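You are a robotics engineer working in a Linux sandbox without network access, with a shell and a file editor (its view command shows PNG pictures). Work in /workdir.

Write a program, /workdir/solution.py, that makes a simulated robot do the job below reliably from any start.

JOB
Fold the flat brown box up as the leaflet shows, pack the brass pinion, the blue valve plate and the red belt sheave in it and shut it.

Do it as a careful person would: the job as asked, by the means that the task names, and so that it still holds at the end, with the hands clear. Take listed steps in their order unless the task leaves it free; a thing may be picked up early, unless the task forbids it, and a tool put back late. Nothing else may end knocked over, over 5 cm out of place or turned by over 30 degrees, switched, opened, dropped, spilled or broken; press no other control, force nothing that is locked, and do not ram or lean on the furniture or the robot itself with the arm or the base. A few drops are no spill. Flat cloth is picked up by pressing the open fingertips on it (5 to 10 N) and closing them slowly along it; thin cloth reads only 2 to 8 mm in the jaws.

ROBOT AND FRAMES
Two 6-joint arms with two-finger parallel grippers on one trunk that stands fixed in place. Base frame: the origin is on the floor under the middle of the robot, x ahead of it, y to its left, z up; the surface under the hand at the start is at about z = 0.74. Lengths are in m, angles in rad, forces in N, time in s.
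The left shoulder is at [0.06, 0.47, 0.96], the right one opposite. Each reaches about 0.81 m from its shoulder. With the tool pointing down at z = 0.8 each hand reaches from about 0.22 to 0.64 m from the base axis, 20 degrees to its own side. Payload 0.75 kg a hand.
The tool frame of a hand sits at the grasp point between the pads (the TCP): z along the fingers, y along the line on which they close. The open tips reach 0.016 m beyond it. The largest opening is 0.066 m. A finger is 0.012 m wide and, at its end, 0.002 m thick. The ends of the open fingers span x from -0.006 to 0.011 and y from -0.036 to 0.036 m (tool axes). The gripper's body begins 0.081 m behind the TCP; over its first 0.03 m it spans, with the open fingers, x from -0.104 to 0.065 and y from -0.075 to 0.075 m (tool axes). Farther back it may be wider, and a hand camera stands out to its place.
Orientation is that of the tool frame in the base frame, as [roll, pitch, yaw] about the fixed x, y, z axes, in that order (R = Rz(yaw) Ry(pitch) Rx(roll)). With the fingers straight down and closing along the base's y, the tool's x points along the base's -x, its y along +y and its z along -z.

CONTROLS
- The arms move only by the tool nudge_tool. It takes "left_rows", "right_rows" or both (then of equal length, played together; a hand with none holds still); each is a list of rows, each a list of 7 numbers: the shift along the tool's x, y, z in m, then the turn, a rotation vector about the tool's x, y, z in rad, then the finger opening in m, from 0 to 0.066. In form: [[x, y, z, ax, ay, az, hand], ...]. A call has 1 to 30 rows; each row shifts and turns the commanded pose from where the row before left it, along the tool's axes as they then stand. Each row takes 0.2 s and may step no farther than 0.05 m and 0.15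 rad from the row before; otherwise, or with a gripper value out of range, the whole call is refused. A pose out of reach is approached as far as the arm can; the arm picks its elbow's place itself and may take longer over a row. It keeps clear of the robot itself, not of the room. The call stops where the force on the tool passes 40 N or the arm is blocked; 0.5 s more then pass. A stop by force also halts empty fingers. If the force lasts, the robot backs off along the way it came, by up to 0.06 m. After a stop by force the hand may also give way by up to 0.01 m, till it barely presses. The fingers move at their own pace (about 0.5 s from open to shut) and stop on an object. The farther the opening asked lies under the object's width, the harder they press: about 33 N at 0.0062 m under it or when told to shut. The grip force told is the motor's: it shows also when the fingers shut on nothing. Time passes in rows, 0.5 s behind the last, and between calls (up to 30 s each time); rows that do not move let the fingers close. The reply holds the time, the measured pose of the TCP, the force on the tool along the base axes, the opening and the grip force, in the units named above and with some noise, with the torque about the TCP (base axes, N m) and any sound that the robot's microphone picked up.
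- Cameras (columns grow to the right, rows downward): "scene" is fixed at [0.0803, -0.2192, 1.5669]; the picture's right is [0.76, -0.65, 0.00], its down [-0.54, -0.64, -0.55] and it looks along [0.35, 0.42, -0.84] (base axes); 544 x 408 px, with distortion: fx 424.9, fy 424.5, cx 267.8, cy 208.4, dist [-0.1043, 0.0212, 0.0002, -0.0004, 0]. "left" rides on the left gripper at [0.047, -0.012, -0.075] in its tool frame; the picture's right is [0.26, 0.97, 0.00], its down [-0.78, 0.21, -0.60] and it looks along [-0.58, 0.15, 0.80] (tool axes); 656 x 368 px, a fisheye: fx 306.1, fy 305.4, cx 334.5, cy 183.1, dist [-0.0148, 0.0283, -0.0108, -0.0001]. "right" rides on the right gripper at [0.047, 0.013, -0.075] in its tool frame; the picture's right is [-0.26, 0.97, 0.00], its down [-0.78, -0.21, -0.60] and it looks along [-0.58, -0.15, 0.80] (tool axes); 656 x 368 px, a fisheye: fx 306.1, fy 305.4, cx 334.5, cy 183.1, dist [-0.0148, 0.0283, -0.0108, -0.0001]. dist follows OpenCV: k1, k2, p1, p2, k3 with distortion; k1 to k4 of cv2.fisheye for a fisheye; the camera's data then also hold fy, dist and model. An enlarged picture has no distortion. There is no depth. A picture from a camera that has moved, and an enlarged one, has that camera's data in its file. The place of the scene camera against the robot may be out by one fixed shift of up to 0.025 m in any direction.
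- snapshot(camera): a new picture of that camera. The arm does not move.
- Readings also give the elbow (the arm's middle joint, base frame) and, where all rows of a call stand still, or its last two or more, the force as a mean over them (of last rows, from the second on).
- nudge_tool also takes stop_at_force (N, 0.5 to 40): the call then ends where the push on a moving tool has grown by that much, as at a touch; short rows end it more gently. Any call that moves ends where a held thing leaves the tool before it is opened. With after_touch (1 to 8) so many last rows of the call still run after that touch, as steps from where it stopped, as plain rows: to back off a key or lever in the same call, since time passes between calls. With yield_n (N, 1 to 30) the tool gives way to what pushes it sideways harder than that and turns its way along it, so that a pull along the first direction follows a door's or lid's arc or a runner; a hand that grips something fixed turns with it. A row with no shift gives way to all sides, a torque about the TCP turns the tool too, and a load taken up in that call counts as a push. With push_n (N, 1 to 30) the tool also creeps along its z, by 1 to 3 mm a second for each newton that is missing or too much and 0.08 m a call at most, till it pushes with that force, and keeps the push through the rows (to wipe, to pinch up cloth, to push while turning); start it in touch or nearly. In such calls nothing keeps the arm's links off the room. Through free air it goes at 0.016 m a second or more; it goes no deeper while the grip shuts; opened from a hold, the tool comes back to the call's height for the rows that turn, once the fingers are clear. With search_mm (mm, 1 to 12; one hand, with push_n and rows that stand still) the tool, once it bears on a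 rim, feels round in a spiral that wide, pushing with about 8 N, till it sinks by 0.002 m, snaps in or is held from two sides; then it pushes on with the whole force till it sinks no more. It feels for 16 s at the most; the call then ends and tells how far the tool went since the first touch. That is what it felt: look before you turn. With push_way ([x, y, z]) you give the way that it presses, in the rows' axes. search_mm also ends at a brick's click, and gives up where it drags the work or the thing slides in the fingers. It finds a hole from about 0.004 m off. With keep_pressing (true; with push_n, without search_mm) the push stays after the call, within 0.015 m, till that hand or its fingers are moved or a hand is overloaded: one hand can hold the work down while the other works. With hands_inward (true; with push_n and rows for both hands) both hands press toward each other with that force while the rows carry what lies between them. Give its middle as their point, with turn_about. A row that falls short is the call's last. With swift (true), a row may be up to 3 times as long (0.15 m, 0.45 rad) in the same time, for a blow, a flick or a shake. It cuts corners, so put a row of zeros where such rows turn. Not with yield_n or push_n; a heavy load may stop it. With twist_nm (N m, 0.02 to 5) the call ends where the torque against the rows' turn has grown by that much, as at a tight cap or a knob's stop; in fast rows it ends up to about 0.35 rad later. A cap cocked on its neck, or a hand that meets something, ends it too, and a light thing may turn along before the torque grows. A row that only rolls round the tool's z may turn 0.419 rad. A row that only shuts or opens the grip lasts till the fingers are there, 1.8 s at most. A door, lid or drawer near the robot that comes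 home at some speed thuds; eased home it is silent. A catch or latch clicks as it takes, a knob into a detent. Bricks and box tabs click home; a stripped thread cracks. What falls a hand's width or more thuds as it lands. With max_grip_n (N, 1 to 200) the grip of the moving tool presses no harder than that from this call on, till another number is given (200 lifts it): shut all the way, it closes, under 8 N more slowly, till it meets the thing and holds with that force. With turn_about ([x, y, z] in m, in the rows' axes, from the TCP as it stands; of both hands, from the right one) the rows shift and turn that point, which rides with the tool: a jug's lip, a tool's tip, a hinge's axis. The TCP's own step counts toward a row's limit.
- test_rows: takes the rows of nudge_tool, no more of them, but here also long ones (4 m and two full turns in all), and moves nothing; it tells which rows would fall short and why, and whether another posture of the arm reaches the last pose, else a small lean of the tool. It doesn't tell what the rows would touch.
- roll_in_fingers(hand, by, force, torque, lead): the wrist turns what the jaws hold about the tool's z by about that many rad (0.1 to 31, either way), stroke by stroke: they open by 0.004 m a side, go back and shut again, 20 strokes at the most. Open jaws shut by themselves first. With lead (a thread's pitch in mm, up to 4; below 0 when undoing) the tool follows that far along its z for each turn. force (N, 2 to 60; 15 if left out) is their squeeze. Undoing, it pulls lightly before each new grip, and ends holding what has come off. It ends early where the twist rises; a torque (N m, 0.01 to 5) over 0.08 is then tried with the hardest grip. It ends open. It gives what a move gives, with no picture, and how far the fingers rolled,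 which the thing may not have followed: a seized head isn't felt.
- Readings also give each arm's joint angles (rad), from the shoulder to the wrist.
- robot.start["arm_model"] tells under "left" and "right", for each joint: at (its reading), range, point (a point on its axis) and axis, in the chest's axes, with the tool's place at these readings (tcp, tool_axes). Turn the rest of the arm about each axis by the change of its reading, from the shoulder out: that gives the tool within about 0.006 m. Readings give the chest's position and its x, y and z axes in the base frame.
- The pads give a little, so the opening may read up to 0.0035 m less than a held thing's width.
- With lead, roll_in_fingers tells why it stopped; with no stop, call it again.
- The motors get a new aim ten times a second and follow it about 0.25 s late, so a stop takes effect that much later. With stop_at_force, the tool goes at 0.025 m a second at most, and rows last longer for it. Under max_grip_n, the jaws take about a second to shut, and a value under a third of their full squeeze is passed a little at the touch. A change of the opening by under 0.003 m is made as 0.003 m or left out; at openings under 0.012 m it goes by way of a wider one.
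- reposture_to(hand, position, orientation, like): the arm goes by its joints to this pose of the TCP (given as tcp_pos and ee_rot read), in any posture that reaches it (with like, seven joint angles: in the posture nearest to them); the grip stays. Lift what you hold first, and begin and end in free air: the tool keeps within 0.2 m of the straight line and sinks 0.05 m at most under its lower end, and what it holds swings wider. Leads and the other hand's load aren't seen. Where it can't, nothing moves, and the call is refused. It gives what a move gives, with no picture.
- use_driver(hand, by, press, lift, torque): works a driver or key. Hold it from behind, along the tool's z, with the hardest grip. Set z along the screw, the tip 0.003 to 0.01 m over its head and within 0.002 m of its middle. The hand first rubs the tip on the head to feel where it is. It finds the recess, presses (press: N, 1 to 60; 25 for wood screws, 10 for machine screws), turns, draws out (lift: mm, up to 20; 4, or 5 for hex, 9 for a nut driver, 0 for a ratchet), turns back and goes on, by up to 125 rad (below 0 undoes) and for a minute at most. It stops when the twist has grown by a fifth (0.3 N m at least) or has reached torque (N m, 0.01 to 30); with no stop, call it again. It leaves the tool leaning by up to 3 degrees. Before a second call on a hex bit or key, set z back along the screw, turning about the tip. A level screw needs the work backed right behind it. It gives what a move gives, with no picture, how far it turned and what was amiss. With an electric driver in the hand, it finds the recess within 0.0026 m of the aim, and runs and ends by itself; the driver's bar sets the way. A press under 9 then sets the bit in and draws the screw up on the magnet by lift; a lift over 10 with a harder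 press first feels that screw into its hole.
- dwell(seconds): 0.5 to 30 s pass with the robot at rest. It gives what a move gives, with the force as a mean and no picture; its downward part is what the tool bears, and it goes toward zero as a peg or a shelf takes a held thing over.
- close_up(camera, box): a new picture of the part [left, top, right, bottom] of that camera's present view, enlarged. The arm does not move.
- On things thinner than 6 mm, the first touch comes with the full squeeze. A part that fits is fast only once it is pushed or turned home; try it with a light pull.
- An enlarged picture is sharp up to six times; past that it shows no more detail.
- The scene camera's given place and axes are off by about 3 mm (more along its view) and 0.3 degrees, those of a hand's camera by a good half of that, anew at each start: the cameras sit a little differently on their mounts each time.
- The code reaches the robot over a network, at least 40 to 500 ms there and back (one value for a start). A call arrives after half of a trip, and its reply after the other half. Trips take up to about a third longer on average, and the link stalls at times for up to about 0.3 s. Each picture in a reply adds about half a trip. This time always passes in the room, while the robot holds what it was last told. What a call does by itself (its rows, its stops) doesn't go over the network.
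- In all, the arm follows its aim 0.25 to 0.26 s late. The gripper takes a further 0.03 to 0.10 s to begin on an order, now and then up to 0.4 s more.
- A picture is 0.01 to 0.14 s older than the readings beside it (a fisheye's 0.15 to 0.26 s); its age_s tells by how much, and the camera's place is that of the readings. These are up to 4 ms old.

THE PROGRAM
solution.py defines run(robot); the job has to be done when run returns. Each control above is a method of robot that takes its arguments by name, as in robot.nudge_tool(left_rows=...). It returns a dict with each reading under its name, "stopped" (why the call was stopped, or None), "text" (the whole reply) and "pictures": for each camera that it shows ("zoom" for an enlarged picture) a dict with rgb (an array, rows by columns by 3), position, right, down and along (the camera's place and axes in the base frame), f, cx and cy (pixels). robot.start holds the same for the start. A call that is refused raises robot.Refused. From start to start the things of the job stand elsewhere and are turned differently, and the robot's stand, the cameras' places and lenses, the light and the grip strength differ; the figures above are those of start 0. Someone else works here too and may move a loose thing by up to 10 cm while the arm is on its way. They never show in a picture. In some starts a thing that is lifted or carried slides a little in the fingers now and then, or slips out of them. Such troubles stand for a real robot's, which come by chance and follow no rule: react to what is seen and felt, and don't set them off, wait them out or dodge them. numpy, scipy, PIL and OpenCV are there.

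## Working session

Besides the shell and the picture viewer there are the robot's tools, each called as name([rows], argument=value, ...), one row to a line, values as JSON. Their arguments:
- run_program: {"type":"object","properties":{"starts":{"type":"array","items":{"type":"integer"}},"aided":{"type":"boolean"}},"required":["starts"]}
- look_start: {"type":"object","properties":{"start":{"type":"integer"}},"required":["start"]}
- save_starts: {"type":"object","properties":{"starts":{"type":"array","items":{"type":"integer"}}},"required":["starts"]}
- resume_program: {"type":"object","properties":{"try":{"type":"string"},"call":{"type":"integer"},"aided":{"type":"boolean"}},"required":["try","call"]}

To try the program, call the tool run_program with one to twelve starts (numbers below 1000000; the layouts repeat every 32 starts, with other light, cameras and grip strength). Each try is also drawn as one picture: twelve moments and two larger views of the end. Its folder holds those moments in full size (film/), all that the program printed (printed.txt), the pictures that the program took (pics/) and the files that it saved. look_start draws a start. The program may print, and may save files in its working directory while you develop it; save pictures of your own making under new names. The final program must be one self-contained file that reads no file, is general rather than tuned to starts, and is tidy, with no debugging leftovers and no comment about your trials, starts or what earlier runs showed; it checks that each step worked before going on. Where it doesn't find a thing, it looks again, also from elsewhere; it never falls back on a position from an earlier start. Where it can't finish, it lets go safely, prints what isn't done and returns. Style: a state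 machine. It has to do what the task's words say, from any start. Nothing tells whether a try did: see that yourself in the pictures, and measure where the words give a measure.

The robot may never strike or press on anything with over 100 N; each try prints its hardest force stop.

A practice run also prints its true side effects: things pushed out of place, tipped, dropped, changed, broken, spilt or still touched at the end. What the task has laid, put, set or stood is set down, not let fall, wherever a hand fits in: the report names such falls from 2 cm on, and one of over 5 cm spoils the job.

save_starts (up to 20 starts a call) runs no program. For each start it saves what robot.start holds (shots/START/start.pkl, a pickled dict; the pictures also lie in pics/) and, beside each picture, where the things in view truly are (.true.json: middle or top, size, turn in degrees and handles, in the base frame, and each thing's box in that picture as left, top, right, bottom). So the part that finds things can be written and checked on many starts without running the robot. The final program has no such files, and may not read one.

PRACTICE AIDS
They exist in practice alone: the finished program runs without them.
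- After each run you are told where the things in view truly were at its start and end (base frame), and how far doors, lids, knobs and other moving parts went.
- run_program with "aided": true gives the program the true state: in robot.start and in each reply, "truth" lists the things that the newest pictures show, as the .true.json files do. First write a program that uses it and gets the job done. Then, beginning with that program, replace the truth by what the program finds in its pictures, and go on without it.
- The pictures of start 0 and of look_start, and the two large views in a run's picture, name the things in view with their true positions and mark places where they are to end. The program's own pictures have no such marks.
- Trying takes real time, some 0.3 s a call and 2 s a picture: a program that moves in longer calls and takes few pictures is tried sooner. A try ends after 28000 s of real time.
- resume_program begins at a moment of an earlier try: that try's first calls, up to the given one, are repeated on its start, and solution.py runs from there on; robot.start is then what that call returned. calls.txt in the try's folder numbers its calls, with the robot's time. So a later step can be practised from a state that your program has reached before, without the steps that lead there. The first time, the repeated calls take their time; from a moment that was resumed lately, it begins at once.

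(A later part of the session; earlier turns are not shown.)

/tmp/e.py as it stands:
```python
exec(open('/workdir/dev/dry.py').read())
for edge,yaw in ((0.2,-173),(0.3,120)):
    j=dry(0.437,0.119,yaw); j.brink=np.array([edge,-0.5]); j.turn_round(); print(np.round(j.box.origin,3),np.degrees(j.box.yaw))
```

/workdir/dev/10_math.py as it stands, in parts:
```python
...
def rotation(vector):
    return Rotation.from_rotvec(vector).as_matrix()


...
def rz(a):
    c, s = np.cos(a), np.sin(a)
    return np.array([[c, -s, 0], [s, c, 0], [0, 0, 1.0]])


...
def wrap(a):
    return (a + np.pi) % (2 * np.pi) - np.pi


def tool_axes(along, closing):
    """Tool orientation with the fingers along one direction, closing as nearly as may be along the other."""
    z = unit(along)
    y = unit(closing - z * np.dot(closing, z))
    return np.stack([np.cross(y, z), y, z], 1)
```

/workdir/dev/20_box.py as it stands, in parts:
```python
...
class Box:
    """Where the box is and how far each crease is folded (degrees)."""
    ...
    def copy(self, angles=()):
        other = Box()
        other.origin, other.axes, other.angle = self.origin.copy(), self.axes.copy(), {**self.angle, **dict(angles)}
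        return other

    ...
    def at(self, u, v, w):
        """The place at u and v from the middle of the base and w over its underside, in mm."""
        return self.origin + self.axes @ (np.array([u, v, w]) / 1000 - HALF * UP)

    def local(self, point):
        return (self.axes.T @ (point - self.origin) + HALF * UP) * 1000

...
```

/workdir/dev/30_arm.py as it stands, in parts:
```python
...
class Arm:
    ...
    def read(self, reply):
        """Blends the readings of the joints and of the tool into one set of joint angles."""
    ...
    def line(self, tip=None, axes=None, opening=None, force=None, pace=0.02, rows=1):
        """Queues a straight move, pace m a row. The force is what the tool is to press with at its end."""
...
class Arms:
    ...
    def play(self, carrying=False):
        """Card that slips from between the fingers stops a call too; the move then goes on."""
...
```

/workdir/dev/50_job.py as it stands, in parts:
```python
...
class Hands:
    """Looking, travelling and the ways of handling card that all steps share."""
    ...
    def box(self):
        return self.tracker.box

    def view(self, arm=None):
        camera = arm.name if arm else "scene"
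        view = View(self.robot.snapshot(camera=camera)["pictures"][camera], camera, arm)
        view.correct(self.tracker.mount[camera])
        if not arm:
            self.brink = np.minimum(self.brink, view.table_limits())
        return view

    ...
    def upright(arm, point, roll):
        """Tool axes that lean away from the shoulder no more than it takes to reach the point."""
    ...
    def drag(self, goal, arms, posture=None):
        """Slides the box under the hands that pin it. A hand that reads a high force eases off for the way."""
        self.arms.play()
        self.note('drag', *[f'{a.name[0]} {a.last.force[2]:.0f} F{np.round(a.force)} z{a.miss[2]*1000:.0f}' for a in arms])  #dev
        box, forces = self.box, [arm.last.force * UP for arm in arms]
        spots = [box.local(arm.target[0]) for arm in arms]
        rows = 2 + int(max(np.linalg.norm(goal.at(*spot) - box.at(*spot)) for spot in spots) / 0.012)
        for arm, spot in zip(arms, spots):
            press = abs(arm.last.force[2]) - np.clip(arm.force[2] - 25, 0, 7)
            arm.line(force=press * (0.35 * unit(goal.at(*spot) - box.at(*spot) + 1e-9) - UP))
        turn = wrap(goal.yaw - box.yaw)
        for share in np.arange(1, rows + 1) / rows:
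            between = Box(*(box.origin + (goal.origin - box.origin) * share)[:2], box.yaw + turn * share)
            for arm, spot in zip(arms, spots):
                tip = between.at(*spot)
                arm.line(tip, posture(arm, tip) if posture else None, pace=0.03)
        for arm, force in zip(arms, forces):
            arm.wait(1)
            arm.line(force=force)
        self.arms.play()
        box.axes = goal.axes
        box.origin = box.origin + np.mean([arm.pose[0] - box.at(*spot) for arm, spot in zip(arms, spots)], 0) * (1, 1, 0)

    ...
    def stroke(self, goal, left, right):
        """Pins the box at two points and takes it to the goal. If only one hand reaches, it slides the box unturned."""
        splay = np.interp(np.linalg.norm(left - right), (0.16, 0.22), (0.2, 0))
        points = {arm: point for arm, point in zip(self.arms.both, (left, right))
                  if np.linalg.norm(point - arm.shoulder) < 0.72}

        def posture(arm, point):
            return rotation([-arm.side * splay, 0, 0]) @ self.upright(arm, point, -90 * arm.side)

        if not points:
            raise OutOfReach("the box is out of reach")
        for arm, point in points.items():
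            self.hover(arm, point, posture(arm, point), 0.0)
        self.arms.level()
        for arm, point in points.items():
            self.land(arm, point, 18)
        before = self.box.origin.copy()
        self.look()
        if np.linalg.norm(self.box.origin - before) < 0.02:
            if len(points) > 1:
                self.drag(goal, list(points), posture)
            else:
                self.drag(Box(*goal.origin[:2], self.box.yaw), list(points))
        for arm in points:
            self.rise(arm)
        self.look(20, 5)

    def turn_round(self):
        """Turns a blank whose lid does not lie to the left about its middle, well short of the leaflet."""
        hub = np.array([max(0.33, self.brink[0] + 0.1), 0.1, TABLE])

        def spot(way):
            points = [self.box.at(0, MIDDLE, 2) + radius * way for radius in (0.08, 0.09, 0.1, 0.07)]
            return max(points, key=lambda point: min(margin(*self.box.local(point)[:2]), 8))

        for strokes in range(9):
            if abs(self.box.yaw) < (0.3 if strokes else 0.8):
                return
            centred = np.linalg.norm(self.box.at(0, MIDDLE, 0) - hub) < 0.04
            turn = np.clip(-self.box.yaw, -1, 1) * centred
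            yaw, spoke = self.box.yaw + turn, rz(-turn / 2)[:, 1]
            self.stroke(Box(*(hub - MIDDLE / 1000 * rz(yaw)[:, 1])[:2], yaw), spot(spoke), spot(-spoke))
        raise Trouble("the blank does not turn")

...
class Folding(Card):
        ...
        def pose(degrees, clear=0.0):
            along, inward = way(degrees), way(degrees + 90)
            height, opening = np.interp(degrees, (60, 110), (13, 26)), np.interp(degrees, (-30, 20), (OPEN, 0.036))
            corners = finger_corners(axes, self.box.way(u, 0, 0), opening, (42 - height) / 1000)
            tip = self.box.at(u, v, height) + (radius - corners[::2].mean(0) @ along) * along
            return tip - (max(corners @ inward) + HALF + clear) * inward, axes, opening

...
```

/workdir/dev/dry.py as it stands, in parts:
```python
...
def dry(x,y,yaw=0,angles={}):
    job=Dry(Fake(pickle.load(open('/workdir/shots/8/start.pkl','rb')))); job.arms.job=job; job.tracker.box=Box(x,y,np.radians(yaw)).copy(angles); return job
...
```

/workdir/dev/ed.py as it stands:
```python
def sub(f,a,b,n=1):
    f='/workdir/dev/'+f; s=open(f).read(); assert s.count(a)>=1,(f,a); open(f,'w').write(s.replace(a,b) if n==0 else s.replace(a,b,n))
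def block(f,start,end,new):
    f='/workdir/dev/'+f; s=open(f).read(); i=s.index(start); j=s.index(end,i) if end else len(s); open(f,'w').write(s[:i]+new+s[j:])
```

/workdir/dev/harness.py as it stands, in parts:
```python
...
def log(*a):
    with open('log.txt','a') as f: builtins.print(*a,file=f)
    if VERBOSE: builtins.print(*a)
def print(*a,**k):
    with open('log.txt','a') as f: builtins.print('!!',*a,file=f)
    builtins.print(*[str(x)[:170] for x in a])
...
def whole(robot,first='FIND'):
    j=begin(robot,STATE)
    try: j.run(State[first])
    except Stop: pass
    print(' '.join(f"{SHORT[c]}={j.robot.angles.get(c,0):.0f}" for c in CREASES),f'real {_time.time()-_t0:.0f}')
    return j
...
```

```bash
cd /workdir && for s in 25 57 89 121 153; do echo "== $s"; awk '/## call.*TURN/{p=1} /## call.*FAR_SIDE/{p=0} p' runs/106_start$s/log.txt | cut -c1-130 | head -50; done | head -120
```

```text
== 25
## call 27 TURN real 40
look 31 [307, 104, 125] m0.01 t=51 d[-2 -1]0 @[0.437, 0.119]-173
   drag l -18 F[ 1. -0. 24.] z1 r -18 F[ 4.  2. 26.] z2
look 36 [248, 77, 128] m0.03 t=57 d[-3 -1]-0 @[0.404, 0.153]-170
look 40 [277, 83, 114] m0.04 t=62 d[-3 -1]-0 @[0.404, 0.153]-170
   drag l -18 F[-3.  3. 23.] z1 r -18 F[ 2.  2. 23.] z1
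look 45 [271, 160, 132] m0.09 t=68 d[-3 -1]0 @[0.397, 0.158]-157
look 49 [271, 84, 121] m0.04 t=73 d[-2 -1]0 @[0.397, 0.158]-157
   drag l -18 F[ 1. -0. 24.] z1 r -18 F[ 3.  4. 21.] z1
look 54 [270, 160, 135] m0.11 t=79 d[-4 -1]-0 @[0.392, 0.156]-145
look 58 [272, 90, 110] m0.03 t=84 d[-3 -1]-1 @[0.392, 0.156]-145
   drag l -18 F[-1. -0. 24.] z1 r -18 F[ 3.  4. 20.] z1
look 63 [283, 170, 135] m0.12 t=91 d[-3 -2]0 @[0.382, 0.147]-131
look 67 [276, 99, 123] m0.04 t=96 d[-2 -1]0 @[0.382, 0.147]-131
   drag l -18 F[ 2. -0. 21.] z1 r -18 F[ 4.  5. 20.] z2
look 72 [234, 203, 143] m0.08 t=102 d[-2 -1]-0 @[0.349, 0.107]-91
look 76 [277, 88, 141] m0.02 t=108 d[-2 -1]-0 @[0.35, 0.107]-91
   drag l -18 F[-3.  1. 24.] z1 r -18 F[-0.  0. 19.] z2
look 81 [236, 179, 109] m0.11 t=114 d[-2 -1]-0 @[0.367, 0.086]-67
look 85 [278, 97, 138] m0.03 t=119 d[-2 -1]-0 @[0.367, 0.086]-67
   drag l -18 F[ 1. -1. 24.] z1 r -18 F[ 5.  8. 18.] z2
look 90 [261, 162, 146] m0.11 t=125 d[-3  0]0 @[0.387, 0.071]-48
look 94 [282, 135, 135] m0.05 t=130 d[-2  0]0 @[0.387, 0.071]-48
   drag l -18 F[-2.  0. 24.] z1 r -18 F[ 4.  4. 18.] z2
look 99 [282, 151, 141] m0.10 t=137 d[-3 -1]-0 @[0.397, 0.059]-35
look 103 [288, 131, 129] m0.03 t=142 d[-1  0]1 @[0.397, 0.058]-36
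   drag l -18 F[-0. -0. 23.] z1 r -18 F[ 1.  1. 20.] z2
look 108 [286, 146, 138] m0.09 t=148 d[-2  0]-0 @[0.399, 0.052]-30
!! Trying to turn the blank round: the blank does not turn
look 112 [221, 344, 376] m0.00 t=155 d[-2  0]-0 @[0.399, 0.052]-30
## call 112 TURN real 174
## call 112 PLACE real 174
look 116 [300, 106, 101] m0.03 t=163 d[-2  0]-0 @[0.399, 0.052]-30
   drag l -18 F[-0.  1. 26.] z1 r -18 F[ 4.  5. 23.] z2
look 121 [253, 115, 154] m0.04 t=170 d[-3  0]-0 @[0.388, 0.09]-14
look 125 [266, 97, 54] m0.03 t=175 d[-2  1]-0 @[0.388, 0.09]-14
   drag l -18 F[-6.  2. 27.] z1 r -18 F[ 3.  6. 19.] z2
look 130 [204, 118, 96] m0.02 t=180 d[-3  0]-0 @[0.39, 0.092]-6
look 134 [223, 102, 56] m0.08 t=185 d[-2  1]-0 @[0.39, 0.092]-6
   drag l -18 F[ 0. -0. 26.] z1 r -18 F[ 5.  5. 20.] z2
look 139 [198, 116, 96] m0.01 t=190 d[-2  0]0 @[0.389, 0.092]-4
look 143 [201, 104, 57] m0.05 t=194 d[-2  0]0 @[0.389, 0.092]-4
   drag l -18 F[ 1.  1. 23.] z1 r -18 F[ 4.  2. 23.] z2
look 148 [201, 117, 93] m0.01 t=199 d[-2  1]0 @[0.388, 0.091]-3
== 57
## call 27 TURN real 37
look 31 [324, 107, 112] m0.05 t=50 d[-3 -1]0 @[0.437, 0.12]-173
   drag l -18 F[ 1. -0. 25.] z2 r -18 F[-2. -4. 24.] z3
look 36 [312, 117, 116] m0.02 t=55 d[-4  0]0 @[0.401, 0.155]-171
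look 40 [282, 87, 104] m0.06 t=60 d[-4 -1]0 @[0.401, 0.155]-171
   drag l -18 F[ 1. -1. 23.] z1 r -18 F[-3. -6. 22.] z1
look 45 [231, 166, 120] m0.07 t=66 d[-4 -1]1 @[0.369, 0.153]-137
look 49 [282, 101, 107] m0.05 t=70 d[-3 -1]0 @[0.369, 0.153]-137
   drag l -18 F[ 3. -3. 24.] z1 r -18 F[ 4.  5. 20.] z2
look 54 [250, 205, 121] m0.05 t=76 d[-3  0]-0 @[0.351, 0.116]-100
look 58 [263, 93, 140] m0.05 t=81 d[-2 -1]-0 @[0.351, 0.117]-100
   drag l -18 F[ 2. -2. 22.] z1 r -18 F[ 4.  4. 17.] z2
look 63 [267, 167, 89] m0.04 t=87 d[-2  1]0 @[0.356, 0.073]-60
look 67 [259, 113, 136] m0.08 t=92 d[-2  0]0 @[0.356, 0.073]-60
   drag l -18 F[-2. -0. 23.] z1 r -18 F[-0. -1. 20.] z2
look 72 [293, 163, 118] m0.09 t=98 d[-2  1]0 @[0.387, 0.056]-30
look 76 [264, 125, 119] m0.07 t=103 d[-2  1]0 @[0.387, 0.056]-30
   drag l -18 F[-4.  1. 21.] z1 r -18 F[ 2.  2. 19.] z2
look 81 [294, 155, 107] m0.08 t=108 d[-3  1]0 @[0.392, 0.048]-22
look 85 [262, 129, 111] m0.09 t=113 d[-3  0]0 @[0.392, 0.048]-22
   drag l -18 F[-2.  1. 23.] z1 r -18 F[ 6.  9. 20.] z2
look 90 [300, 141, 119] m0.06 t=118 d[-2  1]0 @[0.393, 0.042]-17
## call 90 PLACE real 131
look 94 [289, 93, 49] m0.10 t=123 d[-2  1]0 @[0.393, 0.042]-17
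   drag l -18 F[ 0.  0. 24.] z1 r -18 F[ 3.  3. 20.] z2
look 99 [262, 116, 83] m0.01 t=129 d[-2  1]0 @[0.391, 0.087]-4
look 103 [260, 103, 51] m0.10 t=133 d[-2  1]0 @[0.391, 0.087]-4
   drag l -18 F[ 0. -0. 24.] z1 r -18 F[-0. -1. 21.] z2
look 108 [253, 118, 85] m0.00 t=138 d[-3  1]1 @[0.389, 0.091]-2
== 89
## call 27 TURN real 38
look 31 [323, 72, 123] m0.03 t=50 d[-3 -2]0 @[0.438, 0.12]-173
   drag l -18 F[ 1.  0. 23.] z-0 r -18 F[ 3.  2. 26.] z2
look 36 [310, 60, 124] m0.03 t=55 d[-3 -1]1 @[0.398, 0.156]-170
look 40 [251, 54, 119] m0.02 t=60 d[-2 -1]0 @[0.398, 0.156]-170
   drag l -18 F[ 2. -1. 25.] z-0 r -18 F[-1. -1. 21.] z1
look 45 [282, 99, 122] m0.08 t=66 d[-3 -1]0 @[0.381, 0.161]-142
look 49 [271, 73, 112] m0.02 t=71 d[-2 -1]0 @[0.381, 0.161]-142
   drag l -18 F[ 2. -2. 20.] z-0 r -18 F[-2. -4. 22.] z2
look 54 [312, 122, 125] m0.07 t=78 d[-3 -2]-0 @[0.361, 0.129]-110
look 58 [323, 87, 142] m0.01 t=82 d[-2 -1]-0 @[0.361, 0.129]-110
   drag l -18 F[ 1. -1. 21.] z-0 r -18 F[ 2.  3. 20.] z2
look 63 [306, 141, 120] m0.05 t=89 d[-2 -1]0 @[0.349, 0.078]-66
look 67 [307, 76, 122] m0.08 t=94 d[-2 -1]0 @[0.349, 0.078]-66
   drag l -18 F[-0. -0. 22.] z0 r -18 F[ 4.  6. 17.] z2
look 72 [339, 126, 133] m0.10 t=100 d[-3  0]-0 @[0.376, 0.057]-40
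look 76 [353, 107, 136] m0.04 t=105 d[-2  0]-0 @[0.376, 0.057]-40
   drag l -18 F[ 1. -1. 25.] z-0 r -18 F[-0. -1. 20.] z2
look 81 [302, 123, 124] m0.09 t=111 d[-2  0]0 @[0.395, 0.052]-26
look 85 [340, 98, 121] m0.02 t=116 d[-2  0]0 @[0.395, 0.052]-26
   drag l -18 F[ 2. -4. 22.] z-0 r -18 F[ 2.  2. 21.] z2
look 90 [312, 127, 131] m0.09 t=121 d[-2  0]-0 @[0.398, 0.047]-21
look 94 [347, 98, 117] m0.03 t=126 d[-1  0]-0 @[0.398, 0.047]-21
   drag l -18 F[ 1. -1. 25.] z-0 r -18 F[ 5.  5. 17.] z2
look 99 [319, 124, 131] m0.08 t=132 d[-2  0]0 @[0.399, 0.044]-19
look 103 [343, 98, 116] m0.04 t=136 d[-1  0]0 @[0.399, 0.044]-19
   drag l -18 F[ 1. -0. 19.] z-1 r -18 F[ 3.  3. 22.] z2
look 108 [323, 120, 131] m0.07 t=142 d[-3  1]0 @[0.4, 0.043]-17
!! Trying to turn the blank round: the blank does not turn
look 112 [304, 359, 351] m0.00 t=149 d[-2  1]0 @[0.4, 0.043]-17
## call 112 TURN real 168
## call 112 PLACE real 168
look 116 [303, 81, 52] m0.09 t=157 d[-2  0]0 @[0.4, 0.043]-17
   drag l -18 F[ 3. -2. 24.] z0 r -18 F[ 3.  2. 23.] z3
look 121 [296, 77, 90] m0.02 t=163 d[-3  0]0 @[0.392, 0.088]-4
look 125 [227, 86, 61] m0.08 t=168 d[-3  0]0 @[0.392, 0.088]-4
   drag l -18 F[ 0. -0. 22.] z-0 r -18 F[ 4.  4. 24.] z3
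look 130 [281, 69, 96] m0.01 t=172 d[-3  1]0 @[0.389, 0.091]-2
== 121
## call 27 TURN real 39
look 31 [351, 89, 133] m0.12 t=51 d[-2 -2]0 @[0.437, 0.12]-173
   drag l -18 F[-4.  4. 24.] z1 r -18 F[-1. -1. 26.] z1
look 36 [260, 130, 129] m0.04 t=58 d[-2 -2]1 @[0.4, 0.156]-171
look 40 [321, 78, 123] m0.13 t=62 d[-2 -2]1 @[0.4, 0.156]-171
```

```bash
cd /workdir && cat > /tmp/dr.txt <<'E'
_drag=Hands.drag
def drag(self,goal,arms,*a,**k):
    self.arms.play(); b0=self.box.copy(); s0=[b0.local(x.pose[0]) for x in arms]
    _drag(self,goal,arms,*a,**k)
    B=self.robot.things['flat brown box']; self.view(); B=self.robot.things['flat brown box']; b1=Box(B['centre'][0]-0.0025,B['centre'][1]-0.0005,np.radians(B['yaw']))
    log('   DRAG want %.0f got %.0f'%(np.degrees(wrap(goal.yaw-b0.yaw)),np.degrees(wrap(b1.yaw-b0.yaw))),*[f"| {x.name[0]} miss{np.round(x.miss*1000).astype(int)} slid{np.round((x.pose[0]-b1.at(*s))*1000).astype(int)} F{np.round(x.force).astype(int)}" for x,s in zip(arms,s0)])
Hands.drag=drag
PROBE=['in']; STOP='FAR_SIDE'
def run(robot): whole(robot,'TURN')
E
dev/mk runs/106_start25/state_27_TURN.pkl < /tmp/dr.txt
```

```text
(no output)
```

resume_program(try="106_start25", call=27, aided=true)

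```text
start 25: the program ran to its end; ended at 192 s after 124 calls; force stops 0; side effects: none; picture: runs/107_start25/film.png
truly, at the start (base frame, m): flat brown box middle [0.437, 0.119, 0.741], turned -173.0 degrees; brass pinion middle [0.566, -0.262, 0.749], turned 81.0 degrees; flat brown box inside top [0.437, 0.117, 0.743], turned -173.0 degrees; blue valve plate middle [0.346, -0.183, 0.749], turned -91.0 degrees; red belt sheave middle [0.445, -0.294, 0.749], turned 108.0 degrees; flat brown box right side middle [0.324, 0.105, 0.741], turned to 0.0 degrees (shut 90.0, open 0.0); flat brown box right front ear middle [0.311, 0.206, 0.741], turned to -0.0 degrees (shut 90.0, open 0.0); flat brown box right back ear middle [0.336, 0.007, 0.741], turned to 0.0 degrees (shut 90.0, open 0.0); flat brown box front wall middle [0.425, 0.217, 0.741], turned to -0.0 degrees (shut 90.0, open 0.0); flat brown box wall top middle [0.422, 0.243, 0.741], turned to -0.0 degrees (shut 90.0, open 0.0); flat brown box back wall middle [0.45, 0.02, 0.741], turned to -0.0 degrees (shut 90.0, open 0.0); flat brown box right lid wing middle [0.358, -0.089, 0.741], turned to 0.0 degrees (shut 90.0, open 0.0); flat brown box lid flap middle [0.472, -0.162, 0.741], turned to 0.0 degrees (shut 90.0, open 0.0); flat brown box inner wall middle [0.418, 0.268, 0.741], turned to 0.0 degrees (shut 90.0, open 0.0); flat brown box lid middle [0.461, -0.073, 0.741], turned to 0.0 degrees (shut 90.0, open 0.0); flat brown box left side middle [0.55, 0.133, 0.741], turned to 0.0 degrees (shut 90.0, open 0.0)
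truly, at the end (base frame, m): flat brown box middle [0.388, 0.092, 0.742], turned -3.0 degrees; brass pinion middle [0.566, -0.262, 0.749], turned 81.0 degrees; flat brown box inside top [0.388, 0.093, 0.743], turned -3.0 degrees; blue valve plate middle [0.362, -0.268, 0.749], turned -147.0 degrees; red belt sheave middle [0.445, -0.294, 0.749], turned 108.0 degrees; flat brown box lid middle [0.399, 0.285, 0.741], turned to 0.0 degrees (shut 90.0, open 0.0); flat brown box inner wall middle [0.379, -0.059, 0.741], turned to 0.1 degrees (shut 90.0, open 0.0); flat brown box wall top middle [0.38, -0.033, 0.742], turned to -0.1 degrees (shut 90.0, open 0.0); flat brown box front wall middle [0.382, -0.007, 0.742], turned to -0.0 degrees (shut 90.0, open 0.0); flat brown box back wall middle [0.394, 0.191, 0.742], turned to -0.0 degrees (shut 90.0, open 0.0); flat brown box lid flap middle [0.405, 0.374, 0.742], turned to 0.1 degrees (shut 90.0, open 0.0); flat brown box left lid wing middle [0.296, 0.294, 0.742], turned to 0.2 degrees (shut 90.0, open 0.0); flat brown box right lid wing middle [0.503, 0.281, 0.742], turned to 0.2 degrees (shut 90.0, open 0.0); flat brown box right front ear middle [0.496, -0.017, 0.742], turned to 0.1 degrees (shut 90.0, open 0.0); flat brown box left front ear middle [0.268, -0.003, 0.742], turned to 0.0 degrees (shut 90.0, open 0.0); flat brown box left back ear middle [0.28, 0.197, 0.742], turned to 0.3 degrees (shut 90.0, open 0.0)
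truly, parts that move: flat brown box right side turns from 90 (shut) to 0 (open) degrees: 0 at the start, 0 to 0.1 on the way, 0.1 at the end; flat brown box right front ear turns from 90 (shut) to 0 (open) degrees: -0 at the start, -0 to 0.1 on the way, 0.1 at the end; flat brown box right back ear turns from 90 (shut) to 0 (open) degrees: 0 at the start, 0 to 0.1 on the way, 0.1 at the end; flat brown box front wall turns from 90 (shut) to 0 (open) degrees: -0 at the start, -0 to 0.4 on the way, -0 at the end; flat brown box wall top turns from 90 (shut) to 0 (open) degrees: -0 at the start, -0.1 to -0 on the way, -0.1 at the end; flat brown box back wall turns from 90 (shut) to 0 (open) degrees: -0 at the start, -0 to 0.1 on the way, -0 at the end; flat brown box right lid wing turns from 90 (shut) to 0 (open) degrees: 0 at the start, 0 to 0.2 on the way, 0.2 at the end; flat brown box lid flap turns from 90 (shut) to 0 (open) degrees: 0 at the start, 0 to 0.1 on the way, 0.1 at the end
Trying to turn the blank round: the blank does not turn
fS=0 nS=0 fFE=0 nFE=0 fBE=0 nBE=0 FW=-0 WT=-0 IW=0 BW=-0 L=0 fW=0 nW=0 FL=0 real 196
```

```bash
cd /workdir && grep DRAG $(ls -d runs/* | sort | tail -1)/log.txt; ls -dt runs/* | head -2
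```

```text
   DRAG want -0 got 3 | l miss[ 0 -2  1] slid[-8  6  0] F[ 0  0 25] | r miss[ 11 -10   2] slid[-3 -1  0] F[ 4  0 23]
   DRAG want 57 got 12 | l miss[5 5 1] slid[-76  -3   0] F[ 2  4 28] | r miss[-9  0  1] slid[38  9  0] F[-3  0 27]
   DRAG want 57 got 14 | l miss[3 4 1] slid[-83  -9   0] F[ 3  3 24] | r miss[-6  0  1] slid[23  4  0] F[-2 -1 25]
   DRAG want 57 got 14 | l miss[7 7 1] slid[-82  -9   0] F[ 5  2 24] | r miss[-6  2  1] slid[18  2  0] F[-2  0 26]
   DRAG want 57 got 39 | l miss[1 5 1] slid[-34 -10   0] F[-1  5 27] | r miss[-2 -1  2] slid[14  5  0] F[-2 -1 20]
   DRAG want 57 got 22 | l miss[5 7 1] slid[-66 -13   0] F[ 3  4 26] | r miss[-8  2  2] slid[13  1  0] F[ 2  5 21]
   DRAG want 57 got 17 | l miss[4 6 1] slid[-89 -16   0] F[ 0  3 22] | r miss[-8  5  2] slid[12  0  0] F[ 0  2 20]
   DRAG want 51 got 13 | l miss[0 1 1] slid[-86 -17   0] F[ 2  0 24] | r miss[-7  3  2] slid[11 -2  0] F[ 2  7 19]
   DRAG want 38 got 6 | l miss[1 7 1] slid[-74  -4   0] F[ 3  2 22] | r miss[-10   6   2] slid[ 4 -1  0] F[ 2  6 21]
   DRAG want 30 got 17 | l miss[4 4 1] slid[-42   9   0] F[ 5  2 25] | r miss[-5  2  2] slid[1 1 0] F[-1  0 21]
   DRAG want 14 got 9 | l miss[1 3 1] slid[-14   1   0] F[ 5  0 20] | r miss[-7  3  2] slid[3 1 0] F[ 0  1 23]
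   DRAG want 5 got 3 | l miss[0 3 1] slid[-5  0  0] F[ 2  0 24] | r miss[-5  2  2] slid[-1  0  0] F[-1 -1 22]
runs/107_start25
runs/106_start121
```

```bash
cd /workdir && cat > /tmp/ed1.py <<'E'
exec(open('dev/ed.py').read())
sub('50_job.py','''            for arm, spot in zip(arms, spots):
                tip = between.at(*spot)
                arm.line(tip, posture(arm, tip) if posture else None, pace=0.03)''','''            for arm, spot in zip(arms, spots):
                tip = between.at(*spot)
                arm.line(tip, posture(arm, tip, turn * (share - 0.5)) if posture else None, pace=0.03)''')
sub('50_job.py','''        def posture(arm, point):
            return rotation([-arm.side * splay, 0, 0]) @ self.upright(arm, point, -90 * arm.side)
''','''        def posture(arm, point, turned):
            along = rotation([-arm.side * splay, 0, 0]) @ self.upright(arm, point, 0)[:, 2]
            return tool_axes(along, rz(turned - 0.9 * arm.side)[:, 0] * SGN * arm.side)
''')
sub('50_job.py','posture(arm, point), 0.0)','posture(arm, point, -wrap(goal.yaw - self.box.yaw) / 2), 0.0)')
E
python3 /tmp/ed1.py; cat > /tmp/t.py <<'E'
exec(open('/workdir/dev/dry.py').read())
j=dry(0.4,0.1)
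for a in j.arms.both:
    print(np.round(j.upright(a,np.array([0.4,0.1+0.08*a.side,0.74]),-90*a.side),2))
E
python3 /tmp/t.py
```

```text
[[-0.65 -0.76  0.  ]
 [-0.76  0.65  0.  ]
 [ 0.    0.   -1.  ]]
[[-0.82  0.56  0.11]
 [ 0.57  0.81  0.16]
 [-0.    0.2  -0.98]]
```

```bash
cd /workdir && cat > /tmp/ed1.py <<'E'
exec(open('dev/ed.py').read())
sub('50_job.py','''        def posture(arm, point, turned):
            along = rotation([-arm.side * splay, 0, 0]) @ self.upright(arm, point, 0)[:, 2]
            return tool_axes(along, rz(turned - 0.9 * arm.side)[:, 0] * SGN * arm.side)
''','''        def posture(arm, tip, turned):
            along = rotation([-arm.side * splay, 0, 0]) @ self.upright(arm, tip, 0)[:, 2]
            return tool_axes(along, rz(turned) @ (arm.shoulder - points[arm]) * (1, 1, 0) * arm.side)
''')
E
python3 /tmp/ed1.py; python3 /tmp/e.py | cut -c1-230 | grep -v "n=  6"; dev/mk runs/106_start25/state_27_TURN.pkl < /tmp/dr.txt
```

```text
stroke/turn_round            n= 18 gap=57@5 l: body 78 IW@14 q3 1.19 q5 0.79 dq 0.09 x 0.37..0.54 q456 [-0.2  0.8 -1.4] | r: body 65 L@14 q3 1.23 q5 0.71 dq 0.10 x 0.36..0.54 q456 [0.2 0.7 1.4]
drag/stroke                  n= 15 gap=59@12 l: body 78 IW@1 q3 1.50 q5 0.50 dq 0.05 x 0.25..0.54 q456 [-0.3  0.5 -1.3] | r: body 65 L@0 q3 1.25 q5 0.71 dq 0.02 x 0.26..0.54 q456 [0.1 0.8 1.7]
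stroke/turn_round            n= 15 gap=48@11 l: body 83 FW@11 q3 1.83 q5 0.62 dq 0.11 x 0.30..0.49 q456 [-0.2  0.6 -0.8] | r: body 81 L@11 q3 1.27 q5 0.83 dq 0.17 x 0.21..0.37 q456 [0.1 0.8 2. ]
drag/stroke                  n= 15 gap=48@0 l: body 79 IW@10 q3 1.86 q5 0.47 dq 0.13 x 0.21..0.49 q456 [-0.2  0.5 -1.9] | r: body 72 L@12 q3 1.23 q5 0.76 dq 0.14 x 0.21..0.48 q456 [0.1 0.8 0.8]
stroke/turn_round            n= 19 gap=37@5 l: body 83 table@15 q3 1.86 q5 0.59 dq 0.15 x 0.27..0.49 q456 [-0.3  0.6 -0.8] | r: body 80 table@15 q3 1.20 q5 0.81 dq 0.15 x 0.21..0.40 q456 [0.1 0.8 2. ]
drag/stroke                  n= 19 gap=44@0 l: body 78 table@16 q3 1.88 q5 0.44 dq 0.08 x 0.21..0.49 q456 [-0.3  0.4 -1.9] | r: body 68 fBE@16 q3 1.27 q5 0.68 dq 0.08 x 0.21..0.48 q456 [0.2 0.7 0.8]
stroke/turn_round            n= 19 gap=40@5 l: body 80 nW@15 q3 1.86 q5 0.59 dq 0.14 x 0.26..0.49 q456 [-0.3  0.6 -0.8] | r: body 80 table@15 q3 1.25 q5 0.81 dq 0.13 x 0.21..0.38 q456 [0.1 0.8 2. ]
drag/stroke                  n= 19 gap=44@0 l: body 78 table@16 q3 1.88 q5 0.44 dq 0.08 x 0.21..0.49 q456 [-0.3  0.4 -1.9] | r: body 68 fS@16 q3 1.27 q5 0.68 dq 0.08 x 0.21..0.48 q456 [0.2 0.7 0.8]
[0.329 0.037 0.741] -1.1126614607530336
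stroke/turn_round            n= 21 gap=42@7 l: body 79 table@17 q3 1.22 q5 0.55 dq 0.09 x 0.26..0.43 q456 [-0.3  0.6 -1.8] | r: body 60 table@17 q3 1.23 q5 0.61 dq 0.09 x 0.34..0.52 q456 [0.2 0.6 0.8]
drag/stroke                  n= 15 gap=60@11 l: body 79 table@0 q3 1.62 q5 0.55 dq 0.13 x 0.26..0.56 q456 [-0.2  0.7 -0.7] | r: body 60 table@0 q3 1.25 q5 0.61 dq 0.13 x 0.27..0.52 q456 [0.2 0.7 2. ]
stroke/turn_round            n= 20 gap=55@2 l: body 83 table@16 q3 1.63 q5 0.58 dq 0.13 x 0.28..0.46 q456 [-0.2  0.6 -1.8] | r: body 52 table@16 q3 1.20 q5 0.54 dq 0.13 x 0.33..0.53 q456 [0.2 0.5 0.8]
drag/stroke                  n= 17 gap=60@9 l: body 83 table@0 q3 1.60 q5 0.58 dq 0.14 x 0.28..0.56 q456 [-0.2  0.8 -0.7] | r: body 52 table@0 q3 1.21 q5 0.54 dq 0.13 x 0.27..0.53 q456 [0.1 0.7 2.1]
[0.406 0.037 0.741] 5.408440973835345
```

resume_program(try="106_start25", call=27, aided=true)

```text
start 25: the program ran to its end; ended at 193 s after 114 calls; force stops 0; side effects: none; picture: runs/108_start25/film.png
truly, at the start (base frame, m): flat brown box middle [0.437, 0.119, 0.741], turned -173.0 degrees; brass pinion middle [0.566, -0.262, 0.749], turned 81.0 degrees; flat brown box inside top [0.437, 0.117, 0.743], turned -173.0 degrees; blue valve plate middle [0.346, -0.183, 0.749], turned -91.0 degrees; red belt sheave middle [0.445, -0.294, 0.749], turned 108.0 degrees; flat brown box right side middle [0.324, 0.105, 0.741], turned to 0.0 degrees (shut 90.0, open 0.0); flat brown box right front ear middle [0.311, 0.206, 0.741], turned to -0.0 degrees (shut 90.0, open 0.0); flat brown box right back ear middle [0.336, 0.007, 0.741], turned to 0.0 degrees (shut 90.0, open 0.0); flat brown box front wall middle [0.425, 0.217, 0.741], turned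 to -0.0 degrees (shut 90.0, open 0.0); flat brown box wall top middle [0.422, 0.243, 0.741], turned to -0.0 degrees (shut 90.0, open 0.0); flat brown box back wall middle [0.45, 0.02, 0.741], turned to -0.0 degrees (shut 90.0, open 0.0); flat brown box right lid wing middle [0.358, -0.089, 0.741], turned to 0.0 degrees (shut 90.0, open 0.0); flat brown box lid flap middle [0.472, -0.162, 0.741], turned to 0.0 degrees (shut 90.0, open 0.0); flat brown box inner wall middle [0.418, 0.268, 0.741], turned to 0.0 degrees (shut 90.0, open 0.0); flat brown box lid middle [0.461, -0.073, 0.741], turned to 0.0 degrees (shut 90.0, open 0.0); flat brown box left side middle [0.55, 0.133, 0.741], turned to 0.0 degrees (shut 90.0, open 0.0)
truly, at the end (base frame, m): flat brown box middle [0.389, 0.091, 0.742], turned -2.0 degrees; brass pinion middle [0.566, -0.262, 0.749], turned 81.0 degrees; flat brown box inside top [0.389, 0.092, 0.743], turned -2.0 degrees; blue valve plate middle [0.362, -0.268, 0.749], turned -147.0 degrees; red belt sheave middle [0.445, -0.294, 0.749], turned 108.0 degrees; flat brown box inner wall middle [0.383, -0.06, 0.741], turned to 0.1 degrees (shut 90.0, open 0.0); flat brown box lid middle [0.395, 0.284, 0.741], turned to 0.0 degrees (shut 90.0, open 0.0); flat brown box wall top middle [0.384, -0.034, 0.742], turned to -0.1 degrees (shut 90.0, open 0.0); flat brown box front wall middle [0.385, -0.009, 0.742], turned to -0.0 degrees (shut 90.0, open 0.0); flat brown box back wall middle [0.392, 0.19, 0.742], turned to -0.0 degrees (shut 90.0, open 0.0); flat brown box lid flap middle [0.398, 0.373, 0.742], turned to 0.0 degrees (shut 90.0, open 0.0); flat brown box left lid wing middle [0.291, 0.29, 0.742], turned to 0.2 degrees (shut 90.0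, open 0.0); flat brown box right lid wing middle [0.499, 0.283, 0.742], turned to 0.2 degrees (shut 90.0, open 0.0); flat brown box right front ear middle [0.499, -0.015, 0.742], turned to 0.1 degrees (shut 90.0, open 0.0); flat brown box left front ear middle [0.271, -0.007, 0.742], turned to 0.1 degrees (shut 90.0, open 0.0); flat brown box left back ear middle [0.278, 0.193, 0.742], turned to 0.2 degrees (shut 90.0, open 0.0)
truly, parts that move: flat brown box right side turns from 90 (shut) to 0 (open) degrees: 0 at the start, 0 to 0.1 on the way, 0.1 at the end; flat brown box right front ear turns from 90 (shut) to 0 (open) degrees: -0 at the start, -0 to 0.1 on the way, 0.1 at the end; flat brown box right back ear turns from 90 (shut) to 0 (open) degrees: 0 at the start, 0 to 0.1 on the way, 0.1 at the end; flat brown box front wall turns from 90 (shut) to 0 (open) degrees: -0 at the start, -0 to 0.3 on the way, -0 at the end; flat brown box wall top turns from 90 (shut) to 0 (open) degrees: -0 at the start, -0.1 to -0 on the way, -0.1 at the end; flat brown box back wall turns from 90 (shut) to 0 (open) degrees: -0 at the start, -0 to 0.1 on the way, -0 at the end; flat brown box right lid wing turns from 90 (shut) to 0 (open) degrees: 0 at the start, 0 to 0.2 on the way, 0.2 at the end; flat brown box lid flap turns from 90 (shut) to 0 (open) degrees: 0 at the start, 0 to 0 on the way, 0 at the end
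Trying to turn the blank round: the blank does not turn
fS=0 nS=0 fFE=0 nFE=0 fBE=0 nBE=0 FW=-0 WT=-0 IW=0 BW=-0 L=0 fW=0 nW=0 FL=0 real 168
```

```bash
cd /workdir && grep -E "DRAG|##" $(ls -dt runs/* | head -1)/log.txt; awk '/## call.*FRONT_EARS/{p=1} /## call.*FRONT_WALL/{p=0} p' runs/106_start57/log.txt | cut -c1-170
```

```text
## call 27 TURN real 0
   DRAG want -0 got 2 | l miss[ 0 -2  1] slid[-8  7  0] F[ 1 -1 24] | r miss[ 11 -10   2] slid[-2  0  0] F[ 1 -5 25]
   DRAG want 57 got 13 | l miss[6 4 2] slid[-70  -5   0] F[ 2  2 26] | r miss[-7  0  1] slid[40  9  0] F[-7 -6 27]
   DRAG want 57 got 12 | l miss[6 4 2] slid[-73  -6   1] F[ 2  3 23] | r miss[-9  1  1] slid[31  6  0] F[-5 -5 26]
   DRAG want 57 got 18 | l miss[5 6 2] slid[-70 -10   1] F[ 2  4 26] | r miss[-9  1  1] slid[20  3  0] F[-3 -3 27]
   DRAG want 57 got 45 | l miss[2 4 2] slid[-17  -9   0] F[ 1  2 25] | r miss[-3 -1  2] slid[9 0 1] F[-4 -6 24]
   DRAG want 57 got 22 | l miss[6 8 2] slid[-51 -11   1] F[ 1  4 27] | r miss[-12   4   2] slid[23  5  0] F[-3  0 22]
   DRAG want 57 got 18 | l miss[6 9 2] slid[-64 -13   0] F[ 1  6 26] | r miss[-13   7   2] slid[23  4  0] F[-1  3 20]
   DRAG want 42 got 11 | l miss[7 7 1] slid[-57  -9   0] F[ 3  3 26] | r miss[-11   5   1] slid[11 -2 -1] F[ 1  5 21]
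   DRAG want 30 got 6 | l miss[3 4 1] slid[-47  -6   0] F[ 5  2 23] | r miss[-8  1  1] slid[ 7 -4 -1] F[ 1  3 20]
## call 121 TURN real 136
## call 121 PLACE real 136
   DRAG want 22 got 19 | l miss[ 3 -1  1] slid[-8  1  0] F[ 3  0 28] | r miss[-2  0  2] slid[2 2 0] F[ 0  2 21]
   DRAG want 3 got 2 | l miss[0 0 1] slid[-1  1  0] F[ 2  0 27] | r miss[-1  0  2] slid[1 1 0] F[ 3  4 21]
## call 141 FAR_SIDE real 168
## call 162 FRONT_EARS real 281
   drag l -25 F[ 0.  0. 29.] z1
look 168 [263, 92, 106] m0.01 t=255 d[-2  1]0 @[0.394, 0.02]0 fBE=95/94
look 174 [260, 92, 80] m0.00 t=270 d[-2  0]0 @[0.394, 0.02]0 nS=83/81 nFE=92/4
look 179 [262, 94, 93] m0.00 t=284 d[-2  1]1 @[0.394, 0.02]0 nFE=96/90(6)
look 185 [247, 91, 49] m0.00 t=300 d[-1  1]1 @[0.393, 0.02]0 fS=75/76 fFE=94/88(6) nFE=96/4
look 190 [249, 92, 49] m0.00 t=314 d[-1  1]1 @[0.393, 0.02]0 nS=81/78
look 195 [250, 93, 47] m0.00 t=328 d[-1  0]1 @[0.393, 0.02]0
!! Trying to turn in the front ears: the front ears do not turn in
look 200 [228, 380, 309] m0.00 t=337 d[-2  1]1 @[0.392, 0.019]0 nS=80/80 nFE=96/92(4)
## call 200 FRONT_EARS real 379
look 205 [247, 87, 56] m0.00 t=347 d[-1  1]1 @[0.392, 0.019]0
```

```bash
cd /workdir && cat > /tmp/ed1.py <<'E'
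exec(open('dev/ed.py').read())
sub('50_job.py','''        splay = np.interp(np.linalg.norm(left - right), (0.16, 0.22), (0.2, 0))
''','')
sub('50_job.py','''            along = rotation([-arm.side * splay, 0, 0]) @ self.upright(arm, tip, 0)[:, 2]
            return tool_axes(along, rz(turned) @ (arm.shoulder - points[arm]) * (1, 1, 0) * arm.side)
''','''            closing = rz(turned) @ (arm.shoulder - points[arm]) * (1, 1, 0) * arm.side
            return tool_axes(self.upright(arm, tip, 0)[:, 2], closing)
''')
sub('50_job.py','for radius in (0.08, 0.09, 0.1, 0.07)]','for radius in np.arange(0.17, 0.07, -0.005)]')
sub('50_job.py','np.clip(-self.box.yaw, -1, 1)','np.clip(-self.box.yaw, -0.8, 0.8)')
sub('50_job.py','max(0.33, self.brink[0] + 0.1)','max(0.34, self.brink[0] + 0.1)')
sub('50_job.py','(0.3 if strokes else 0.8)','(0.4 if strokes else 0.8)')
E
python3 /tmp/ed1.py; python3 /tmp/e.py | cut -c1-230 | grep -v "n=  6"; dev/mk runs/106_start25/state_27_TURN.pkl < /tmp/dr.txt; ls runs/106_start57 | grep d_1[6-9]
```

```text
stroke/turn_round            n= 18 gap=134@2 l: body 88 base@14 q3 1.21 q5 0.84 dq 0.08 x 0.37..0.53 q456 [ 0.   0.8 -1.6] | r: body 88 L@14 q3 1.21 q5 1.04 dq 0.12 x 0.37..0.54 q456 [0.  1.  1.6]
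drag/stroke                  n= 14 gap=203@7 l: body 88 FW@9 q3 1.64 q5 0.58 dq 0.05 x 0.26..0.53 q456 [ 0.   0.6 -1.6] | r: body 88 fBE@8 q3 1.24 q5 0.92 dq 0.03 x 0.26..0.54 q456 [0.  0.9 1.8]
stroke/turn_round            n= 15 gap=163@8 l: body 88 base@11 q3 1.81 q5 0.73 dq 0.12 x 0.31..0.51 q456 [ 0.   0.7 -1.2] | r: body 88 L@11 q3 1.47 q5 0.89 dq 0.07 x 0.20..0.37 q456 [0.  0.9 2. ]
drag/stroke                  n= 15 gap=163@5 l: body 88 base@3 q3 1.85 q5 0.53 dq 0.09 x 0.20..0.51 q456 [ 0.   0.5 -2.2] | r: body 88 L@11 q3 1.10 q5 0.89 dq 0.09 x 0.20..0.52 q456 [0.  1.1 1. ]
stroke/turn_round            n= 18 gap=103@4 l: body 88 base@14 q3 1.79 q5 0.74 dq 0.15 x 0.25..0.50 q456 [ 0.   0.7 -1.2] | r: body 88 base@14 q3 1.10 q5 0.97 dq 0.15 x 0.21..0.41 q456 [0. 1. 2.]
drag/stroke                  n= 13 gap=115@3 l: body 88 base@5 q3 1.83 q5 0.57 dq 0.11 x 0.21..0.50 q456 [ 0.   0.6 -2.1] | r: body 87 fW@10 q3 1.01 q5 0.97 dq 0.10 x 0.21..0.51 q456 [0.  1.1 1. ]
stroke/turn_round            n= 18 gap=72@3 l: body 88 base@14 q3 1.75 q5 0.76 dq 0.14 x 0.27..0.49 q456 [ 0.   0.8 -1.2] | r: body 88 base@14 q3 0.97 q5 0.91 dq 0.14 x 0.21..0.42 q456 [0.  0.9 2. ]
drag/stroke                  n= 14 gap=97@11 l: body 88 base@0 q3 1.78 q5 0.64 dq 0.09 x 0.22..0.49 q456 [ 0.   0.6 -2.1] | r: body 88 base@4 q3 1.06 q5 0.91 dq 0.10 x 0.21..0.52 q456 [0.  1.1 1. ]
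stroke/turn_round            n= 17 gap=97@0 l: body 88 L@13 q3 1.90 q5 0.69 dq 0.17 x 0.27..0.50 q456 [ 0.   0.7 -1.3] | r: body 88 base@13 q3 1.02 q5 0.87 dq 0.15 x 0.21..0.42 q456 [0.  0.9 1.9]
drag/stroke                  n= 13 gap=193@2 l: body 88 L@1 q3 1.93 q5 0.51 dq 0.09 x 0.21..0.50 q456 [ 0.   0.5 -2.1] | r: body 88 base@9 q3 1.23 q5 0.87 dq 0.08 x 0.21..0.51 q456 [0.  1.  1.1]
[0.34  0.037 0.741] 0.0
stroke/turn_round            n= 20 gap=73@6 l: body 88 base@16 q3 1.23 q5 0.66 dq 0.11 x 0.25..0.42 q456 [ 0.   0.7 -2. ] | r: body 83 nW@16 q3 0.98 q5 1.05 dq 0.10 x 0.36..0.55 q456 [0.  1.1 1.2]
drag/stroke                  n= 14 gap=105@6 l: body 88 base@1 q3 1.58 q5 0.66 dq 0.10 x 0.25..0.57 q456 [ 0.   0.9 -1. ] | r: body 83 nW@0 q3 1.02 q5 1.05 dq 0.09 x 0.27..0.55 q456 [0.  1.1 2.1]
stroke/turn_round            n= 18 gap=80@3 l: body 88 BW@14 q3 1.55 q5 0.77 dq 0.15 x 0.29..0.48 q456 [ 0.   0.8 -2. ] | r: body 83 nS@14 q3 0.99 q5 1.00 dq 0.16 x 0.32..0.57 q456 [0.  1.  1.2]
drag/stroke                  n= 15 gap=92@10 l: body 88 BW@1 q3 1.53 q5 0.77 dq 0.08 x 0.29..0.55 q456 [ 0.   0.9 -1.1] | r: body 83 nS@0 q3 1.02 q5 0.97 dq 0.08 x 0.26..0.57 q456 [0.  1.  2.1]
stroke/turn_round            n= 18 gap=92@0 l: body 88 L@14 q3 1.50 q5 0.62 dq 0.11 x 0.28..0.46 q456 [ 0.   0.6 -1.8] | r: body 88 nS@14 q3 0.98 q5 1.14 dq 0.14 x 0.31..0.55 q456 [0.  1.1 1.3]
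drag/stroke                  n= 11 gap=199@3 l: body 88 L@7 q3 1.74 q5 0.62 dq 0.08 x 0.28..0.54 q456 [ 0.   0.8 -1.2] | r: body 88 nS@0 q3 1.02 q5 0.97 dq 0.08 x 0.28..0.55 q456 [0.  1.  1.9]
[0.4   0.037 0.741] 0.0
d_162.jpg
d_168.jpg
d_174.jpg
d_179.jpg
d_185.jpg
d_190.jpg
d_195.jpg
```

resume_program(try="106_start25", call=27, aided=true)

```text
start 25: the program ran to its end; ended at 117 s after 60 calls; force stops 0; side effects: none; picture: runs/109_start25/film.png
truly, at the start (base frame, m): flat brown box middle [0.437, 0.119, 0.741], turned -173.0 degrees; brass pinion middle [0.566, -0.262, 0.749], turned 81.0 degrees; flat brown box inside top [0.437, 0.117, 0.743], turned -173.0 degrees; blue valve plate middle [0.346, -0.183, 0.749], turned -91.0 degrees; red belt sheave middle [0.445, -0.294, 0.749], turned 108.0 degrees; flat brown box right side middle [0.324, 0.105, 0.741], turned to 0.0 degrees (shut 90.0, open 0.0); flat brown box right front ear middle [0.311, 0.206, 0.741], turned to -0.0 degrees (shut 90.0, open 0.0); flat brown box right back ear middle [0.336, 0.007, 0.741], turned to 0.0 degrees (shut 90.0, open 0.0); flat brown box front wall middle [0.425, 0.217, 0.741], turned to -0.0 degrees (shut 90.0, open 0.0); flat brown box wall top middle [0.422, 0.243, 0.741], turned to -0.0 degrees (shut 90.0, open 0.0); flat brown box back wall middle [0.45, 0.02, 0.741], turned to -0.0 degrees (shut 90.0, open 0.0); flat brown box right lid wing middle [0.358, -0.089, 0.741], turned to 0.0 degrees (shut 90.0, open 0.0); flat brown box lid flap middle [0.472, -0.162, 0.741], turned to 0.0 degrees (shut 90.0, open 0.0); flat brown box inner wall middle [0.418, 0.268, 0.741], turned to 0.0 degrees (shut 90.0, open 0.0); flat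 brown box lid middle [0.461, -0.073, 0.741], turned to 0.0 degrees (shut 90.0, open 0.0); flat brown box left side middle [0.55, 0.133, 0.741], turned to 0.0 degrees (shut 90.0, open 0.0)
truly, at the end (base frame, m): flat brown box middle [0.387, 0.089, 0.742], turned -3.0 degrees; brass pinion middle [0.566, -0.262, 0.749], turned 81.0 degrees; flat brown box inside top [0.387, 0.091, 0.743], turned -3.0 degrees; blue valve plate middle [0.362, -0.268, 0.749], turned -147.0 degrees; red belt sheave middle [0.445, -0.294, 0.749], turned 108.0 degrees; flat brown box lid middle [0.395, 0.282, 0.741], turned to 0.0 degrees (shut 90.0, open 0.0); flat brown box inner wall middle [0.38, -0.061, 0.741], turned to 0.0 degrees (shut 90.0, open 0.0); flat brown box wall top middle [0.381, -0.036, 0.742], turned to -0.0 degrees (shut 90.0, open 0.0); flat brown box front wall middle [0.382, -0.01, 0.742], turned to 0.0 degrees (shut 90.0, open 0.0); flat brown box lid flap middle [0.399, 0.372, 0.742], turned to 0.1 degrees (shut 90.0, open 0.0); flat brown box back wall middle [0.391, 0.188, 0.742], turned to -0.0 degrees (shut 90.0, open 0.0); flat brown box left lid wing middle [0.291, 0.29, 0.742], turned to 0.1 degrees (shut 90.0, open 0.0); flat brown box right lid wing middle [0.499, 0.28, 0.742], turned to 0.1 degrees (shut 90.0, open 0.0); flat brown box right front ear middle [0.496, -0.018, 0.742], turned to 0.1 degrees (shut 90.0, open 0.0); flat brown box left front ear middle [0.268, -0.008, 0.742], turned to 0.0 degrees (shut 90.0, open 0.0); flat brown box left back ear middle [0.277, 0.193, 0.742], turned to 0.0 degrees (shut 90.0, open 0.0)
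truly, parts that move: flat brown box right side turns from 90 (shut) to 0 (open) degrees: 0 at the start, -0.1 to 0 on the way, 0 at the end; flat brown box right front ear turns from 90 (shut) to 0 (open) degrees: -0 at the start, -0 to 0.1 on the way, 0.1 at the end; flat brown box right back ear turns from 90 (shut) to 0 (open) degrees: 0 at the start, 0 to 0.3 on the way, 0.3 at the end; flat brown box front wall turns from 90 (shut) to 0 (open) degrees: -0 at the start, -0.1 to 0.1 on the way, 0 at the end; flat brown box wall top turns from 90 (shut) to 0 (open) degrees: -0 at the start, -0.1 to 0.2 on the way, -0 at the end; flat brown box back wall turns from 90 (shut) to 0 (open) degrees: -0 at the start, -0.1 to -0 on the way, -0 at the end; flat brown box right lid wing turns from 90 (shut) to 0 (open) degrees: 0 at the start, 0 to 0.1 on the way, 0.1 at the end; flat brown box lid flap turns from 90 (shut) to 0 (open) degrees: 0 at the start, 0 to 0.1 on the way, 0.1 at the end
fS=0 nS=-0 fFE=0 nFE=0 fBE=0 nBE=0 FW=0 WT=-0 IW=0 BW=-0 L=0 fW=0 nW=0 FL=0 real 97
```

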